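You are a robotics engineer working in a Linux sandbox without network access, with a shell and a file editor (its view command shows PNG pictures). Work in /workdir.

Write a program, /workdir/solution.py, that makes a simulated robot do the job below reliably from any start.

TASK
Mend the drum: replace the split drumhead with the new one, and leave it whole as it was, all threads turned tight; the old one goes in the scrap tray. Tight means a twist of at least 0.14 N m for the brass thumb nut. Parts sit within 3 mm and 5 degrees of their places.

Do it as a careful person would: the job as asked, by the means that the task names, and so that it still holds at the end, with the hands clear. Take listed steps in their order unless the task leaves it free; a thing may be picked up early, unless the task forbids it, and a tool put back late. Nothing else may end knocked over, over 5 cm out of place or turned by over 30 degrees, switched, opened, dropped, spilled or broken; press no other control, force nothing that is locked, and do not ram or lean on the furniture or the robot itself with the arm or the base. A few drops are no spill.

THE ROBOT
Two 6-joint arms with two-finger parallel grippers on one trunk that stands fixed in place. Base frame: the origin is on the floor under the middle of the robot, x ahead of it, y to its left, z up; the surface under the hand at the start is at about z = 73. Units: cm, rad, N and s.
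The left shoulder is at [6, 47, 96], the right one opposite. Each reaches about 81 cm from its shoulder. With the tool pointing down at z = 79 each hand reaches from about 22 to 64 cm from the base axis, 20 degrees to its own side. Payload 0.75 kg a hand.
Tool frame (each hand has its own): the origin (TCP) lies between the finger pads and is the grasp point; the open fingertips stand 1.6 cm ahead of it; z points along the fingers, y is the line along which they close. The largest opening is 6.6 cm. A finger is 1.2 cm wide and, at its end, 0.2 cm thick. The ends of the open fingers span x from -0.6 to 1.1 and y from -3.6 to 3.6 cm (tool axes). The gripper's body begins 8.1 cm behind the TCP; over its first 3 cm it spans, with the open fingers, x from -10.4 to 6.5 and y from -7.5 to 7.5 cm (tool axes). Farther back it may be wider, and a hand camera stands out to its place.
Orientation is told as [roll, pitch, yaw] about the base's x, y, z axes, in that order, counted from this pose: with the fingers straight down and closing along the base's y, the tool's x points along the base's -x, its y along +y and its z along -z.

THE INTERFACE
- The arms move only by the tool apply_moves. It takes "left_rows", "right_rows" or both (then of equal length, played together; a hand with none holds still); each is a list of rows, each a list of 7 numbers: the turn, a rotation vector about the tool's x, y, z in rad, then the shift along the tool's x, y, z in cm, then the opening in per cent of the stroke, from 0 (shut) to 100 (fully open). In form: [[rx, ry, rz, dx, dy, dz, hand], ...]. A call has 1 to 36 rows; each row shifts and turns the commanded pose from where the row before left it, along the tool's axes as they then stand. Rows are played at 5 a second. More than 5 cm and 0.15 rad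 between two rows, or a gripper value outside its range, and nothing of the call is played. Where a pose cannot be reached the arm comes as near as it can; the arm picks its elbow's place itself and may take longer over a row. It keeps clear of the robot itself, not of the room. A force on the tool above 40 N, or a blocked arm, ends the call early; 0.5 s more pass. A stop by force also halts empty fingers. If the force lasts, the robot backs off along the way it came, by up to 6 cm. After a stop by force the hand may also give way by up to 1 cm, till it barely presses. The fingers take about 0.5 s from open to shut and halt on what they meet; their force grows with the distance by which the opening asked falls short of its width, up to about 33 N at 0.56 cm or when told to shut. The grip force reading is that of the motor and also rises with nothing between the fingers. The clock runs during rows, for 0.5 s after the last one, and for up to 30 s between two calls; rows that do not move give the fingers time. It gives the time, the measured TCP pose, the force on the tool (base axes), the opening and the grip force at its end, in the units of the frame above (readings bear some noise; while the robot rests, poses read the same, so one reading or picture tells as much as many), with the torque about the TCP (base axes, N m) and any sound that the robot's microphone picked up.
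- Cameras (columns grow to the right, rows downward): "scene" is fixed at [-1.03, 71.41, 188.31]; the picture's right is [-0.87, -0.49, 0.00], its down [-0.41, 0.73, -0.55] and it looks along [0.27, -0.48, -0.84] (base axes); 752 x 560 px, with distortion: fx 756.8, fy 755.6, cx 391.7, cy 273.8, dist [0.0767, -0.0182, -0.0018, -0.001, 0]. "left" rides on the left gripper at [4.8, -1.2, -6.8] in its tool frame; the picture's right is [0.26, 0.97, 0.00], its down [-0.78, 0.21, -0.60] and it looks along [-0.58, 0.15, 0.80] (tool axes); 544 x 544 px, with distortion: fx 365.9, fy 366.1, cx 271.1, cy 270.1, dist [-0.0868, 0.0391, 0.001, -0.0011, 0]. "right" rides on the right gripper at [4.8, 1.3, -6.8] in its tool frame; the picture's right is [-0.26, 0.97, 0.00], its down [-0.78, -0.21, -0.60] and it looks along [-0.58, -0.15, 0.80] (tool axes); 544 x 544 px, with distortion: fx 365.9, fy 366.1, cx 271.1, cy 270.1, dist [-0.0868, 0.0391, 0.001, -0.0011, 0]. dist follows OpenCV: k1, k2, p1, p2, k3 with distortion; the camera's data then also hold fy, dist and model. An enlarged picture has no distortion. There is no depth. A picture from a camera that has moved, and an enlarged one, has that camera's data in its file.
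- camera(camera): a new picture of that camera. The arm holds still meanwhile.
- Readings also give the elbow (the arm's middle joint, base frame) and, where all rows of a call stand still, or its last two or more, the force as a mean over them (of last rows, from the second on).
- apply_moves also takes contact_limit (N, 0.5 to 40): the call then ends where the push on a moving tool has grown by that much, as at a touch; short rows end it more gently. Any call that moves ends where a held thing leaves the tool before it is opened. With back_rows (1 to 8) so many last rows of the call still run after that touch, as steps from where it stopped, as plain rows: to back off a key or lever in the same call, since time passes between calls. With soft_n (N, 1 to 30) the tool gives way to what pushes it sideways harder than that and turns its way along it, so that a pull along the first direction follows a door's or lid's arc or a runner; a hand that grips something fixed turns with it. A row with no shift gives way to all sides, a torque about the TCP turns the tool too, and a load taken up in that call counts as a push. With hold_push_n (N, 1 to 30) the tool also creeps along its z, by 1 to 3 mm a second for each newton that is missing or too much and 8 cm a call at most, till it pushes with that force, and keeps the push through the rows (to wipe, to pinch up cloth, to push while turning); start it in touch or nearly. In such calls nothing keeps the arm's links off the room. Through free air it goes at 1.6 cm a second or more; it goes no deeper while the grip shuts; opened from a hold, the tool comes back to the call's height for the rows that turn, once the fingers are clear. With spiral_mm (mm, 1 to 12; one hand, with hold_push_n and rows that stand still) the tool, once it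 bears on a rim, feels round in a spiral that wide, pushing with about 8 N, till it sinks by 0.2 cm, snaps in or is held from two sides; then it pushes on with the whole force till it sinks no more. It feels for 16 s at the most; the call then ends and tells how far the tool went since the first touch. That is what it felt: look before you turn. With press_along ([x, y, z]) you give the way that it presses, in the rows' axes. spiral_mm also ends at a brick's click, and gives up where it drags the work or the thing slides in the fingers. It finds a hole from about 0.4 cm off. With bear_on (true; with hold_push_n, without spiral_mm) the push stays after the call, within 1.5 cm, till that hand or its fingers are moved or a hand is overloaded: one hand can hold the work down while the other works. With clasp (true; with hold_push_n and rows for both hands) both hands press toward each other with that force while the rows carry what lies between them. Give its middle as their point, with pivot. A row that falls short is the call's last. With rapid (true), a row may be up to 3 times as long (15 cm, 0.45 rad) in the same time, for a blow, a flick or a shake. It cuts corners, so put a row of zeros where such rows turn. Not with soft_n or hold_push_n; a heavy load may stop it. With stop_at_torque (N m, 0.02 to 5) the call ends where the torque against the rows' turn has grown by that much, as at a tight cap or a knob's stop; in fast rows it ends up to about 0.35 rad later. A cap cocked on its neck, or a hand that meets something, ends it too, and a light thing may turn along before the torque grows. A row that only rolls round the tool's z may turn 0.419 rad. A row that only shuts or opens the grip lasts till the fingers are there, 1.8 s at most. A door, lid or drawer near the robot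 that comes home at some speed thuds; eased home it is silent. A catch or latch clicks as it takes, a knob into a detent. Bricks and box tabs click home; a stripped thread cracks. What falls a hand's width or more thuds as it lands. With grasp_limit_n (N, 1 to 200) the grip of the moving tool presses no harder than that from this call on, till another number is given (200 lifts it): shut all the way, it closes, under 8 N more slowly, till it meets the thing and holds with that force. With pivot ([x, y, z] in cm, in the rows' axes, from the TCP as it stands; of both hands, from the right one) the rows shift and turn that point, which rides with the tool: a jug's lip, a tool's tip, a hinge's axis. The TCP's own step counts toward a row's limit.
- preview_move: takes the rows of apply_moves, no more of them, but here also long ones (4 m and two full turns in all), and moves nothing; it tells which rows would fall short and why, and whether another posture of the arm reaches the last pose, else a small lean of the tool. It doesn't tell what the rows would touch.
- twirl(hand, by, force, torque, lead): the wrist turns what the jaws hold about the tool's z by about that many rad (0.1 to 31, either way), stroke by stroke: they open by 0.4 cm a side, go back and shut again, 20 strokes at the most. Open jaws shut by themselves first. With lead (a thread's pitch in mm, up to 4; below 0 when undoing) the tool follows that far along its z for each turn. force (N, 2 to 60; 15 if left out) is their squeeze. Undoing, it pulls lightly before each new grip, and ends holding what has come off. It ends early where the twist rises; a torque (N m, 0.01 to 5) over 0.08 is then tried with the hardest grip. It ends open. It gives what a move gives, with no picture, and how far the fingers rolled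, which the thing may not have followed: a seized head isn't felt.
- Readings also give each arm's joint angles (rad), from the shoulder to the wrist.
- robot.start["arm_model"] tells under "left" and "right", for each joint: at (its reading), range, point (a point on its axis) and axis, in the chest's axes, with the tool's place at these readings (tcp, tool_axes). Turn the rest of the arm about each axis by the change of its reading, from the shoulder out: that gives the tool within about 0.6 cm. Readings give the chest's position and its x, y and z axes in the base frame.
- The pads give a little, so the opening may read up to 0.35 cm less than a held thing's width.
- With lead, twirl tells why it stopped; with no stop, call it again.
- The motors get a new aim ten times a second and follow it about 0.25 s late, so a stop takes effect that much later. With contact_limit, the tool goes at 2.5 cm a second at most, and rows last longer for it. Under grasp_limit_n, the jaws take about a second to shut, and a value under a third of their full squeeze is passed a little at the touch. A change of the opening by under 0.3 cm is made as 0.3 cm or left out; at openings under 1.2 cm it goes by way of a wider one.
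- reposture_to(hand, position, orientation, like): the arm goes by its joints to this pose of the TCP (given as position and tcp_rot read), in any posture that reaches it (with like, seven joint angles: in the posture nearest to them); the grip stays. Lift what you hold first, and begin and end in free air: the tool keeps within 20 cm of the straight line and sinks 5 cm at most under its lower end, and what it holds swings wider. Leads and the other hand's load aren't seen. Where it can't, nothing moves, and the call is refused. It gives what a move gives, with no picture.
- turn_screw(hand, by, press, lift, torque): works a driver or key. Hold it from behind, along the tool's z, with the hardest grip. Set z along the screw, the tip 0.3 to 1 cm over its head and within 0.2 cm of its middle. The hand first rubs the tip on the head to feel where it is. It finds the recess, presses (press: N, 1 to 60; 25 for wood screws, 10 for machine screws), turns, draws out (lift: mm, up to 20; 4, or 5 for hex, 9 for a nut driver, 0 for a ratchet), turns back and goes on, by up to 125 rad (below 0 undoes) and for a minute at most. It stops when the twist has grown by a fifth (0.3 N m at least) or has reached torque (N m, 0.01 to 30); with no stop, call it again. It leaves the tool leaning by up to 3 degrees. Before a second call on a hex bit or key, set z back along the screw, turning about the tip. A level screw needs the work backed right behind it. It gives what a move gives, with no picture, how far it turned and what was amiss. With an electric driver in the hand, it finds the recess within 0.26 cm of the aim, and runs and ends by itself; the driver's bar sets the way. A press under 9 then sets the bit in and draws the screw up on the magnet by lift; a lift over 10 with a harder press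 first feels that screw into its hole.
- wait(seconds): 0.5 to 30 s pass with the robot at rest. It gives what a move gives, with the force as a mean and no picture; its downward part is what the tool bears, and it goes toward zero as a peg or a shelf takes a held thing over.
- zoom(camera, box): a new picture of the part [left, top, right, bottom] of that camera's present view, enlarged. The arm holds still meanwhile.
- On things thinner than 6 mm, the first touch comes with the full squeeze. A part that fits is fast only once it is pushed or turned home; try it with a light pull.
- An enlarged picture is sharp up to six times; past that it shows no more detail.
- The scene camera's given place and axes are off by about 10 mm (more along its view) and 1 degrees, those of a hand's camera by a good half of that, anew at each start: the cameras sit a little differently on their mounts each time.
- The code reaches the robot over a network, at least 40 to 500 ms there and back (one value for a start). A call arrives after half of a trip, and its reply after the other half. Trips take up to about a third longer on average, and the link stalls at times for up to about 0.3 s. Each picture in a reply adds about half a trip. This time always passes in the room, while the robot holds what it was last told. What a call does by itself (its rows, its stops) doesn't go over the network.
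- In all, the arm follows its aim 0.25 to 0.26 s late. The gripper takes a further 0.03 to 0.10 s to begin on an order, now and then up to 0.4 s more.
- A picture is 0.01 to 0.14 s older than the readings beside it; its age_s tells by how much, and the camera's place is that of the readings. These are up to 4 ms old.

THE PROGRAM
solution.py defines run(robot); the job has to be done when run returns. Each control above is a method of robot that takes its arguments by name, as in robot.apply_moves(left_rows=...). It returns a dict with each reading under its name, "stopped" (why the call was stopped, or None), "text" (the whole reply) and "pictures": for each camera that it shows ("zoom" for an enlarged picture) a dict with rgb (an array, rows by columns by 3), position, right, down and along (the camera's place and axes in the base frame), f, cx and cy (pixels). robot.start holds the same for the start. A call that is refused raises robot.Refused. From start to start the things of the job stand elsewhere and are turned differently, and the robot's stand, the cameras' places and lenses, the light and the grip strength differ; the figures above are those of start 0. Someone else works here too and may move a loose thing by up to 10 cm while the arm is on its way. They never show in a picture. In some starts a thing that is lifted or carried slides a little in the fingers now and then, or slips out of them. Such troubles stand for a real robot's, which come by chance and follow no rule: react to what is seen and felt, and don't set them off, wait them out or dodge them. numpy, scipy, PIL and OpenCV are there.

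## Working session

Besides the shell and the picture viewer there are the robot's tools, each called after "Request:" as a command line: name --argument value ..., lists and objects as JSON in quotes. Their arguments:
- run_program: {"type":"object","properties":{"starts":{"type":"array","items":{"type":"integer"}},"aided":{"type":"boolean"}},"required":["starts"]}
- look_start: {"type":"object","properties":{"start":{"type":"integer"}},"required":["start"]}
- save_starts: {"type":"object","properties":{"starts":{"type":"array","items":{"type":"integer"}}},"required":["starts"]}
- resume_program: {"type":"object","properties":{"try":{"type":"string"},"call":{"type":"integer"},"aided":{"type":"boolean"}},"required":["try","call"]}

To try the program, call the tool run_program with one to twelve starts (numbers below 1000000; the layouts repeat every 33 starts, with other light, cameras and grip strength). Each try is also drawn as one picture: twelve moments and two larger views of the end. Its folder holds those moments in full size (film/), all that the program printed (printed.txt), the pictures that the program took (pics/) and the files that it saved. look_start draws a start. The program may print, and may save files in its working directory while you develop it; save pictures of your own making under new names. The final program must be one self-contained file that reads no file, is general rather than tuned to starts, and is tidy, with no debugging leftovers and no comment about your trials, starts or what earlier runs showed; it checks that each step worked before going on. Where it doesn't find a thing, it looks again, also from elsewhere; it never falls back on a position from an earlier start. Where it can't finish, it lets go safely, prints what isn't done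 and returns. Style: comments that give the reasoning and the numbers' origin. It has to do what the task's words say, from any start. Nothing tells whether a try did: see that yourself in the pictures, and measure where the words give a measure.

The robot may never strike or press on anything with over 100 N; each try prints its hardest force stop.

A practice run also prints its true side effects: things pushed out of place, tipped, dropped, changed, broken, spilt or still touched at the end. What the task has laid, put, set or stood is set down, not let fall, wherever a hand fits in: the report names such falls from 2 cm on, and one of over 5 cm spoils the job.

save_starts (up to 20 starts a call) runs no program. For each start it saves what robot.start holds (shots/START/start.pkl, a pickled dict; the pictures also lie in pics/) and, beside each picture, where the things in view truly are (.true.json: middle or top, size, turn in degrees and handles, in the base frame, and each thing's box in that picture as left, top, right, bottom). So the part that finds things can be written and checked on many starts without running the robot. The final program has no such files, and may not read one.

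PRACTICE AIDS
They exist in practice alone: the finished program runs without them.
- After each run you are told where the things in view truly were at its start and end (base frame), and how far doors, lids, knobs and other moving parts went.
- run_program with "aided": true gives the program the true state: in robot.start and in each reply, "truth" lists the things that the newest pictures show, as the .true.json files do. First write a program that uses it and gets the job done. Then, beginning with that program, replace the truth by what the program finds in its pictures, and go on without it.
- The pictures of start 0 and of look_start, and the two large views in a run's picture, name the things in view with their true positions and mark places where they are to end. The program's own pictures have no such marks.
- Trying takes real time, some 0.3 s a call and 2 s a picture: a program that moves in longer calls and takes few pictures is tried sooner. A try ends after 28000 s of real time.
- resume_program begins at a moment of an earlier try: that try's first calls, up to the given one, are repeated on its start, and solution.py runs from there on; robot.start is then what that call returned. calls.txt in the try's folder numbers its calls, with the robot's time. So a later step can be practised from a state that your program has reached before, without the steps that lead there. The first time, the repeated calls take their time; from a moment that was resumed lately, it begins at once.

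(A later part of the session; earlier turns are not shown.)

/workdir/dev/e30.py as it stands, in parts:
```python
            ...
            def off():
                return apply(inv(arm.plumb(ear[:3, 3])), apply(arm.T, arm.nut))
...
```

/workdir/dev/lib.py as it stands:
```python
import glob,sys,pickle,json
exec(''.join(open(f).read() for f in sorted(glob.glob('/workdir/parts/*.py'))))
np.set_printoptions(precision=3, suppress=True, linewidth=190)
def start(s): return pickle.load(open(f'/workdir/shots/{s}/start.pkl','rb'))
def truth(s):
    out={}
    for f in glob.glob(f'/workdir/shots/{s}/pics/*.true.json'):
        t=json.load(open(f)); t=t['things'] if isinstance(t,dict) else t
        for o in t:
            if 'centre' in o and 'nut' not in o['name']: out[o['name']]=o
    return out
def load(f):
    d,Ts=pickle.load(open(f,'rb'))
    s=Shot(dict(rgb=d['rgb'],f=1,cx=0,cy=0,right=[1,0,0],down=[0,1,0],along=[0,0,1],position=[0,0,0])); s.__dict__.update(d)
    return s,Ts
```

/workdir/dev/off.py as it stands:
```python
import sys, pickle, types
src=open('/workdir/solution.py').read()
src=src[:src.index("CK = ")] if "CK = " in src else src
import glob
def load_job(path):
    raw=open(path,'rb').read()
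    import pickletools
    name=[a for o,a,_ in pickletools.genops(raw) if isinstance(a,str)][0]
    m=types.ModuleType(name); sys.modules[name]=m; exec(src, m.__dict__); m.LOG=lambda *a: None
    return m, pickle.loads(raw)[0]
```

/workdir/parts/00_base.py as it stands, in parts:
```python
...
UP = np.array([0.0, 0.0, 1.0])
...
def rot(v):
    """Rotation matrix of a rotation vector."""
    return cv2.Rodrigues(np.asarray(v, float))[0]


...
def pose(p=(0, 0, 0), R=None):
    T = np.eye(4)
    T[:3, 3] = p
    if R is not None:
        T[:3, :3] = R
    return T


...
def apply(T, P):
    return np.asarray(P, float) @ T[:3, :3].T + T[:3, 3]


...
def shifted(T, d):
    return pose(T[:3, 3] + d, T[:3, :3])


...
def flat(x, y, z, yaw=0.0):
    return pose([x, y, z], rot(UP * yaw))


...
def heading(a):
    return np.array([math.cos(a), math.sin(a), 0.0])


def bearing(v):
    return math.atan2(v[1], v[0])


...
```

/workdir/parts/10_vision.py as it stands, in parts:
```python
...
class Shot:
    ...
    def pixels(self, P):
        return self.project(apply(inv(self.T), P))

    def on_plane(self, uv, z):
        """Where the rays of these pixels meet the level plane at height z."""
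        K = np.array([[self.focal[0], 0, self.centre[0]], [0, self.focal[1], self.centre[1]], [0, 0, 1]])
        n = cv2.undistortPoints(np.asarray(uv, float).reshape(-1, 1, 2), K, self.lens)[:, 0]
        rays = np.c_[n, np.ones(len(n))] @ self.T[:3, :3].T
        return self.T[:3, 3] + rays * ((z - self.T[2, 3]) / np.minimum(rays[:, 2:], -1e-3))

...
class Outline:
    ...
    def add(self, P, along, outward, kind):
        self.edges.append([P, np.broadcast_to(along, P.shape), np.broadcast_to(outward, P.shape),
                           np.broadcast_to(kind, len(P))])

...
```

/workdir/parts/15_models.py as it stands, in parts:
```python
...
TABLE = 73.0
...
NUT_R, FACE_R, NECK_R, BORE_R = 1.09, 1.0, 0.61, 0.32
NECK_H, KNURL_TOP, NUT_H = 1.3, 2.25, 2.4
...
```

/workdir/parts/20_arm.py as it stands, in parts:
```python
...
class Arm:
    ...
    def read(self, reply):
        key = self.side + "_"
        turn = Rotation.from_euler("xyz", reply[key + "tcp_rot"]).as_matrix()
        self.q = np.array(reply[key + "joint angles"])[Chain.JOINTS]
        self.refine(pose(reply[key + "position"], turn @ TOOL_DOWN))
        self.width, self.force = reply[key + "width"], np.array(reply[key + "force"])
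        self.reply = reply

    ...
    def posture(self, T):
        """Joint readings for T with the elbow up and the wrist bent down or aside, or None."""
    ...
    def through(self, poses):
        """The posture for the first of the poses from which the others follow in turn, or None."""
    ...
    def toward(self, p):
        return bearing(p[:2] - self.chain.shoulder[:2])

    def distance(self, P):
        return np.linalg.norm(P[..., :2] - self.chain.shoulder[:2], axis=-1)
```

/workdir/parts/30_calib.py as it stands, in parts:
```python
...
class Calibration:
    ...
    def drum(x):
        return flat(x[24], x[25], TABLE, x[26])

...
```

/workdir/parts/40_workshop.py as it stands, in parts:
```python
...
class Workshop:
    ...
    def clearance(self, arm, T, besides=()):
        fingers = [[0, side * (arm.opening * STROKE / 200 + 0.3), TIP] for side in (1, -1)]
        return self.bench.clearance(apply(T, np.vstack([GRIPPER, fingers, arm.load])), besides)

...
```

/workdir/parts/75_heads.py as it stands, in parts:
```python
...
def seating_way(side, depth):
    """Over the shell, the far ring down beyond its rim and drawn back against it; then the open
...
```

```bash
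cd /workdir && cat > /tmp/t1.py <<'EOF'
exec(open('/workdir/dev/off.py').read())
import numpy as np, math
m, job = load_job('/workdir/runs/048_start1/ck0448.pkl')
job.new_head.half = m.REST_R
arm=job.arms[1]; base=job.drum.T
print(m.bearing(base[:3,0]), arm.toward(base[:3,3]), arm.distance(base[:3,3]), job.bench.near, arm.chain.shoulder)
for side in (1,-1):
  way=m.seating_way(side,1.2)
  for yaw in np.add.outer((np.arange(6) + 0.5) * math.pi / 3, m.GAP).ravel():
    frame=base@m.flat(0,0,0,yaw); poses=[frame@T for T in way]
    room=min(job.bench.clearance(m.apply(T,m.GRIPPER)) for T in poses)
    wrist=arm.distance(m.apply(poses[2],-m.UP*20))
    if wrist<62: print(side, round(m.bearing(frame[:3,0]),2), round(room,1), round(wrist,1), [None if q is None else 1 for q in map(arm.posture,poses)], arm.through(poses) is not None, None if arm.posture(poses[2]) is None else arm.posture(poses[2]).round(2))
print(arm.chain.limits)
EOF
python3 /tmp/t1.py | cut -c1-150
```

```text
-0.670929765838743 0.8598232684240351 52.37244081510333 26.5 [  6.01 -47.    95.99]
1 -0.35 -2.8 49.2 [1, 1, 1, 1, 1, 1, 1, 1] True [ 1.39  0.95  1.4  -1.26  1.46 -2.34]
1 -0.25 -2.9 46.6 [1, 1, 1, 1, 1, 1, 1, 1] True [ 1.39  0.89  1.55 -1.34  1.38 -2.28]
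1 -0.15 -2.9 43.9 [1, 1, 1, 1, 1, 1, 1, 1] True [ 1.39  0.84  1.68 -1.44  1.3  -2.21]
1 -0.05 -2.9 41.3 [1, 1, 1, 1, 1, 1, 1, 1] True [ 1.39  0.79  1.8  -1.54  1.24 -2.14]
1 0.05 -2.9 38.7 [1, 1, 1, 1, 1, 1, 1, 1] True [ 1.37  0.75  1.91 -1.67  1.18 -2.06]
1 0.7 -0.0 26.5 [None, None, None, None, None, None, None, None] False None
1 0.8 0.1 26.0 [None, None, None, None, None, None, None, None] False None
1 0.9 0.1 26.0 [None, None, None, None, None, None, None, None] False None
1 1.0 1.1 26.6 [None, None, None, None, None, None, None, None] False None
1 1.1 1.1 27.6 [None, None, None, None, None, None, None, None] False None
1 1.75 -0.2 41.5 [1, 1, 1, 1, 1, 1, 1, 1] True [ 0.34  0.79  1.79  1.52  1.23 -0.97]
1 1.85 -0.7 44.1 [1, 1, 1, 1, 1, 1, 1, 1] True [ 0.34  0.84  1.67  1.42  1.29 -0.89]
1 1.95 -0.1 46.8 [1, 1, 1, 1, 1, 1, 1, 1] True [ 0.34  0.9   1.53  1.32  1.37 -0.83]
1 2.05 -0.7 49.4 [1, 1, 1, 1, 1, 1, 1, 1] True [ 0.34  0.96  1.39  1.24  1.45 -0.76]
1 2.15 -0.2 52.0 [1, 1, 1, 1, 1, 1, 1, 1] True [ 0.35  1.03  1.23  1.18  1.55 -0.7 ]
-1 -0.35 -2.6 49.9 [1, 1, 1, 1, 1, 1, 1, 1] True [ 1.39  0.97  1.36 -1.26  1.47  0.78]
-1 -0.25 -2.9 47.3 [1, 1, 1, 1, 1, 1, 1, 1] True [ 1.39  0.91  1.51 -1.34  1.38  0.84]
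-1 -0.15 -2.9 44.7 [1, 1, 1, 1, 1, 1, 1, 1] True [ 1.39  0.85  1.64 -1.43  1.31  0.91]
-1 -0.05 -2.9 42.0 [1, 1, 1, 1, 1, 1, 1, 1] True [ 1.39  0.8   1.77 -1.53  1.24  0.98]
-1 0.05 -2.9 39.4 [1, 1, 1, 1, 1, 1, 1, 1] True [ 1.38  0.76  1.88 -1.66  1.18  1.06]
-1 0.7 -0.9 26.7 [None, None, None, None, None, None, None, None] False None
-1 0.8 -0.9 26.1 [None, None, None, None, None, None, None, None] False None
-1 0.9 -0.9 26.0 [None, None, None, None, None, None, None, None] False None
-1 1.0 -0.9 26.4 [None, None, None, None, None, None, None, None] False None
-1 1.1 0.4 27.3 [None, None, None, None, None, None, None, None] False None
-1 1.75 0.0 40.8 [1, 1, 1, 1, 1, 1, 1, 1] True [0.35 0.78 1.82 1.54 1.22 2.15]
-1 1.85 -0.7 43.4 [1, 1, 1, 1, 1, 1, 1, 1] True [0.34 0.83 1.7  1.42 1.29 2.22]
-1 1.95 -0.3 46.0 [1, 1, 1, 1, 1, 1, 1, 1] True [0.34 0.88 1.57 1.33 1.36 2.29]
-1 2.05 -0.7 48.7 [1, 1, 1, 1, 1, 1, 1, 1] True [0.34 0.94 1.43 1.25 1.45 2.35]
-1 2.15 -0.4 51.3 [1, 1, 1, 1, 1, 1, 1, 1] True [0.35 1.01 1.28 1.18 1.54 2.41]
[[-3.054  3.054]
 [-1.815  1.222]
 [ 0.035  3.107]
 [-3.054  3.054]
 [-1.833  2.199]
 [-3.054  3.054]]
```

```bash
cd /workdir && grep -n "brass_spots\|on_plane" parts/*.py | cut -c1-100; cat > /tmp/t2.py <<'EOF'
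exec(open('/workdir/dev/lib.py').read())
def brass_patches(shot):
    """The outline of each brass-coloured patch."""
    table = np.percentile(shot.warmth[shot.light > 1.0], 75) if (shot.light > 1.0).any() else 0.13
    mask = (shot.warmth > np.clip(table, 0.08, 0.2) + 0.14) & (shot.light > 0.5) & (shot.hidden == 0)
    mask = cv2.morphologyEx(mask.astype(np.uint8), cv2.MORPH_OPEN, np.ones((3, 3), np.uint8))
    return [c for c in cv2.findContours(mask, cv2.RETR_EXTERNAL, cv2.CHAIN_APPROX_NONE)[0] if len(c) > 20]
RING = np.array([heading(a) for a in np.arange(16) * math.pi / 8])
SOLIDS = [np.vstack([RING * r + UP * z for z in zs]) for r, zs in ((NECK_R, (0, NECK_H)), (NUT_R, (NECK_H, NUT_H - .05)))]
def resting(tilt, yaw):
    T = pose(R=rot(UP * yaw) @ rot([0, tilt, 0])) @ pose(-UP * 1.6)
    return shifted(T, -UP * apply(T, np.vstack(SOLIDS))[:, 2].min())
def nut_in(shot, patch, z):
    seen = cv2.drawContours(np.zeros_like(shot.hidden), [patch], 0, 1, -1)
    def middle(mask):
        m = cv2.moments(mask, True)
        return shot.on_plane([m['m10'] / (m['m00'] + 1e-9), m['m01'] / (m['m00'] + 1e-9)], z + 1.3)[0]
    out = []
    for tilt, yaw in [(0, 0)] + [(t, y) for t in (1.22, math.pi / 2) for y in np.arange(48) * math.pi / 24]:
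        T = shifted(resting(tilt, yaw), middle(seen) - 1.3 * UP)
        for _ in range(2):
            drawn = np.zeros_like(seen)
            for solid in SOLIDS:
                cv2.fillConvexPoly(drawn, cv2.convexHull(np.round(shot.pixels(apply(T, solid))).astype(np.int32)), 1)
            drawn[shot.hidden > 0] = 0
            T = shifted(T, middle(seen) - middle(drawn))
        out.append(((drawn & seen).sum() / (drawn | seen).sum(), tilt, yaw, T))
    return out
import time
ims=[]
for f in ['048_start6/k065_close','020_start24/k039_close','048_start8/k083_close','048_start8/k085_close','048_start8/k084_drum','048_start12/k100_close']:
    try: s,_=load(f'runs/{f}.pkl')
    except Exception as e: print(f,e); continue
    im=s.rgb[:,:,::-1].copy()
    for p in brass_patches(s):
        t=time.time(); o=nut_in(s,p,TABLE); b=max(o,key=lambda x:x[0])
        if b[0]<.5: continue
        print(f,len(p),'best',np.round(b[:3],2),apply(b[3],UP*1.2),'stand',round(o[0][0],2),'71',round(max(x[0] for x in o[1:49]),2),'90',round(max(x[0] for x in o[49:]),2),round(time.time()-t,2))
        cv2.drawContours(im,[p],0,(255,0,0),1)
        for solid in SOLIDS: cv2.polylines(im,[cv2.convexHull(np.round(s.pixels(apply(b[3],solid))).astype(np.int32))],True,(0,255,0),1)
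    ims.append(im)
while len(ims)<6: ims.append(ims[0]*0)
cv2.imwrite('/tmp/v.png',np.vstack([np.hstack(ims[:3]),np.hstack(ims[3:])]))
EOF
python3 /tmp/t2.py
```

```text
parts/10_vision.py:39:    def on_plane(self, uv, z):
parts/10_vision.py:223:def brass_spots(shot):
048_start6/k065_close 269 best [0.93 1.22 4.71] [ 58.766 -42.714  73.989] stand 0.82 71 0.93 90 0.84 0.24
020_start24/k039_close 172 best [0.95 0.   0.  ] [37.249 16.892 74.2  ] stand 0.95 71 0.87 90 0.9 0.24
020_start24/k039_close 225 best [0.85 1.57 2.23] [33.454 13.553 74.09 ] stand 0.71 71 0.8 90 0.85 0.25
020_start24/k039_close 221 best [0.78 1.57 0.92] [34.104  4.927 74.09 ] stand 0.67 71 0.74 90 0.78 0.23
048_start8/k083_close 196 best [0.96 0.   0.  ] [ 50.168 -53.915  74.2  ] stand 0.96 71 0.89 90 0.89 0.23
048_start8/k083_close 208 best [0.92 0.   0.  ] [ 44.07  -57.937  74.2  ] stand 0.92 71 0.84 90 0.77 0.23
048_start8/k085_close 101 best [0.93 1.57 5.63] [ 46.093 -34.006  74.09 ] stand 0.9 71 0.9 90 0.93 0.24
048_start8/k085_close 137 best [0.91 0.   0.  ] [ 28.941 -33.127  74.2  ] stand 0.91 71 0.88 90 0.82 0.24
048_start8/k084_drum 80 best [0.9  1.22 2.62] [ 46.893 -34.366  73.989] stand 0.88 71 0.9 90 0.86 0.24
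048_start8/k084_drum 89 best [0.84 1.57 0.52] [ 29.085 -33.491  74.09 ] stand 0.72 71 0.79 90 0.84 0.25
048_start12/k100_close 132 best [0.9  1.22 4.84] [31.357 12.768 73.989] stand 0.89 71 0.9 90 0.83 0.24
048_start12/k100_close 136 best [0.9  1.22 4.97] [35.397 16.964 73.989] stand 0.89 71 0.9 90 0.88 0.24
048_start12/k100_close 215 best [0.91 0.   0.  ] [31.087 30.949 74.2  ] stand 0.91 71 0.85 90 0.77 0.24
```

View /tmp/v.png

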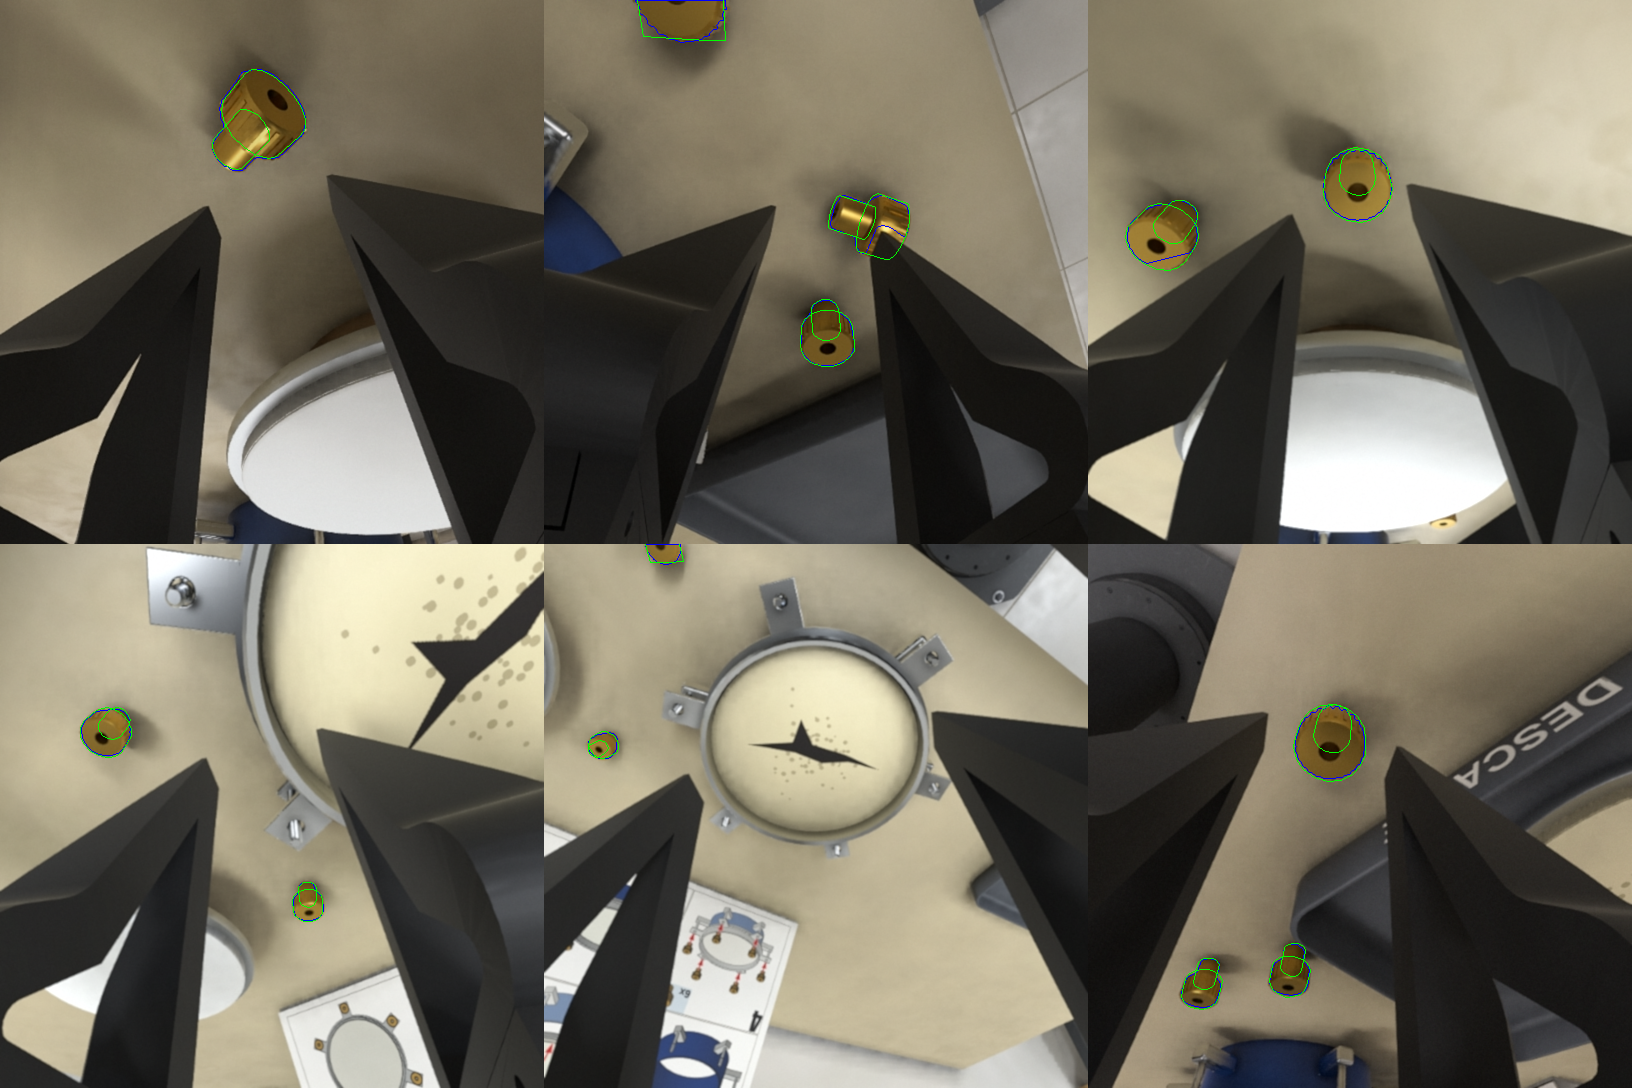

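```bash
cd /workdir && cat > /tmp/t3.py <<'EOF'
exec(open('/workdir/dev/lib.py').read())
s,Ts=load('runs/048_start6/k064_held.pkl'); print(s.T[:3,3], Ts[0])
s,Ts=load('runs/048_start6/k065_close.pkl'); print(s.T[:3,3])
EOF
python3 /tmp/t3.py; grep -B4 -A2 "^stand \[ 58" runs/048_start6/log.txt | cut -c1-160; sed -n '308,316p' runs/048_start6/calls.txt; grep -h -A1 "^stand" runs/048*/log.txt | grep close | sed 's/.*\[\(.*\)\]/\1/' | awk '{printf "%.2f ", sqrt($1*$1+$2*$2)}'; echo;  grep -h -B3 "^stand" runs/048*/log.txt | grep held | sed 's/.*-> *\[ *\(.*\)\]/\1/' | awk '{printf "%.2f ", $1}'
```

```text
[ 61.173 -45.4    85.716] [[ -0.823  -0.568  -0.005  58.115]
 [  0.568  -0.823  -0.006 -41.893]
 [ -0.001  -0.007   1.     76.311]
 [  0.      0.      0.      1.   ]]
[ 60.537 -45.252  84.911]
   call 311 apply_moves | None | stops so far: 1, the hardest at 51 N
   call 312 apply_moves | None | stops so far: 1, the hardest at 51 N
   call 313 apply_moves | None | stops so far: 1, the hardest at 51 N
   settled 1 [-0.48   0.532  0.565 -0.252 -0.397  0.023]
stand [ 58. -42.  73.] [ 58.477 -41.903  72.986]
   call 314 apply_moves | None | stops so far: 1, the hardest at 51 N
   call 315 apply_moves | None | stops so far: 1, the hardest at 51 N
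308 622.6 s camera
309 625.9 s apply_moves
310 626.2 s camera
311 627.7 s apply_moves
312 629.1 s apply_moves
313 630.1 s apply_moves
314 631.3 s apply_moves
315 632.7 s apply_moves
316 633.0 s camera
0.13 0.10 0.16 0.13 0.07 0.12 0.11 0.11 0.05 0.19 0.08 0.12 0.10 0.20 0.09 0.12 0.18 0.18 0.06 0.18 0.21 0.08 0.10 0.08 0.10 0.04 0.09 0.15 0.08 0.15 0.22 0.20 0.19 0.16 0.11 0.13 0.13 0.11 0.13 0.17 0.10 0.19 0.20 0.07 0.14 0.11 0.06 0.14 0.13 0.14 0.19 0.16 0.16 0.23 0.12 0.03 0.14 0.12 
-0.05 -0.10 -0.05 -0.06 -0.31 -0.14 -0.07 0.06 0.09 0.14 -0.07 -0.06 -0.13 -0.15 0.02 -0.17 -0.07 0.06 -0.07 -0.01 0.04 0.12 0.09 -0.07 -0.02 -0.06 0.12 0.15 -0.05 0.00 -0.03 0.09 0.08 -0.10 -0.06 0.04 0.01 0.01 0.19 -0.06 0.06 0.03 0.05 0.00 -0.06 0.07 0.13 -0.06 -0.11 0.03 -0.19 0.08 0.06 0.11 -0.14 0.08 -0.17 0.01 
```

```bash
cd /workdir && grep -H "locate\|close" runs/048*/log.txt | sed 's#runs/048_##; s#/log.txt:# #' | tr -d '[]' | awk '{n=NF; x=$(n-5); y=$(n-4); d=sqrt(x*x+y*y); if (d>1.6 && $3=="locate") print}' | cut -c1-120; grep -H "^cal [lr]" runs/048*/log.txt | sed 's#runs/048_##; s#/log.txt:# #' | tr -d '[]' | awk '{n=NF; x=$(n-5); y=$(n-4); d=sqrt(x*x+y*y); if (d>1.5) print}' | cut -c1-120; grep -H "^stood" runs/048*/log.txt | wc -l; cat runs/048_start12/printed.txt | cut -c1-200 | head -5
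```

```text
start0 68 locate drum 0.93 170 11.457 -4.71   0.112  0.004 -0.002 -0.041
start0 78 locate drum 0.14 204 -7.017 -1.665 -0.034  0.001  0.     0.374
start0 79 locate drum 0.21 268  5.819 -0.252  0.049  0.001 -0.     0.232
start0 80 locate drum 0.28 264 13.143 -0.721 -0.255  0.009  0.002 -0.051
start0 81 locate drum 0.26 288  8.183 -0.536 -0.022  0.002 -0.001  0.44 
start3 64 locate drum 0.87 324  4.524 -1.203 -0.028 -0.006  0.01   0.469
start3 76 locate drum 0.96 185  7.552  3.278 -0.047  0.001 -0.002  0.495
start3 103 locate tray 0.99 70 -0.886  9.098 -0.125  0.002  0.006  0.421
start3 104 locate drum 0.1 215 -13.171  -3.478   0.034  -0.     -0.     -0.104
start3 105 locate drum 0.14 242   5.493 -12.796   0.086  -0.001  -0.001  -0.025
start3 106 locate drum 0.13 277  4.969 -8.517 -0.011  0.    -0.    -0.317
start3 107 locate drum 0.19 227 12.906 -5.055 -0.081 -0.    -0.002 -0.36 
start5 12 locate drum 0.14 486  9.832  9.713  0.063 -0.002  0.009  0.36 
start5 13 locate drum 0.14 490 10.036  6.648  0.067  0.    -0.001 -0.423
start5 14 locate drum 0.11 410  5.966 -3.839  0.008 -0.001  0.001  0.468
start5 15 locate drum 0.16 467  8.723  7.057 -0.008  0.003  0.002 -0.298
start6 12 locate drum 0.91 327 -0.853 -8.106 -0.038 -0.003 -0.004  0.186
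start6 82 locate drum 0.13 210 -3.98  10.497  0.039  0.     0.001 -0.329
start6 83 locate drum 0.15 253  6.685 -7.398 -0.     0.     0.     0.298
start6 84 locate drum 0.26 249 -4.489 -9.304 -0.034  0.     0.    -0.096
start6 85 locate drum 0.24 270  -5.72  -13.176   0.     -0.002  -0.002   0.027
start12 cal left 0 0.92 487 -0.921 -1.395  0.295 -0.036  0.022  0.012
start12 cal right 0 0.95 523 -1.106  1.195  0.301  0.051  0.054 -0.023
start2 cal left 0 0.94 479 -1.498 -1.126 -0.265 -0.036  0.038  0.02 
start4 cal left 0 0.92 488  1.787  0.22  -0.159  0.007 -0.044 -0.011
start4 cal right 0 0.92 462  1.024  2.149  0.448  0.043 -0.023 -0.007
start5 cal left 0 0.94 479 -1.574 -0.473 -0.177 -0.012  0.038  0.012
start6 cal right 0 0.94 464  1.883 -1.318 -0.36  -0.037 -0.046 -0.027
start7 cal left 0 0.91 436  1.575  1.007  0.512  0.023 -0.036 -0.003
start8 cal left 0 0.88 485  2.337  0.906 -0.889  0.026 -0.07  -0.033
start8 cal right 0 0.93 487  1.175  1.504  0.444  0.043 -0.022 -0.034
63
Stopped: fetch. Not done: put the nuts back; tighten the nuts; put the drum back in its place; clear the hands.
```

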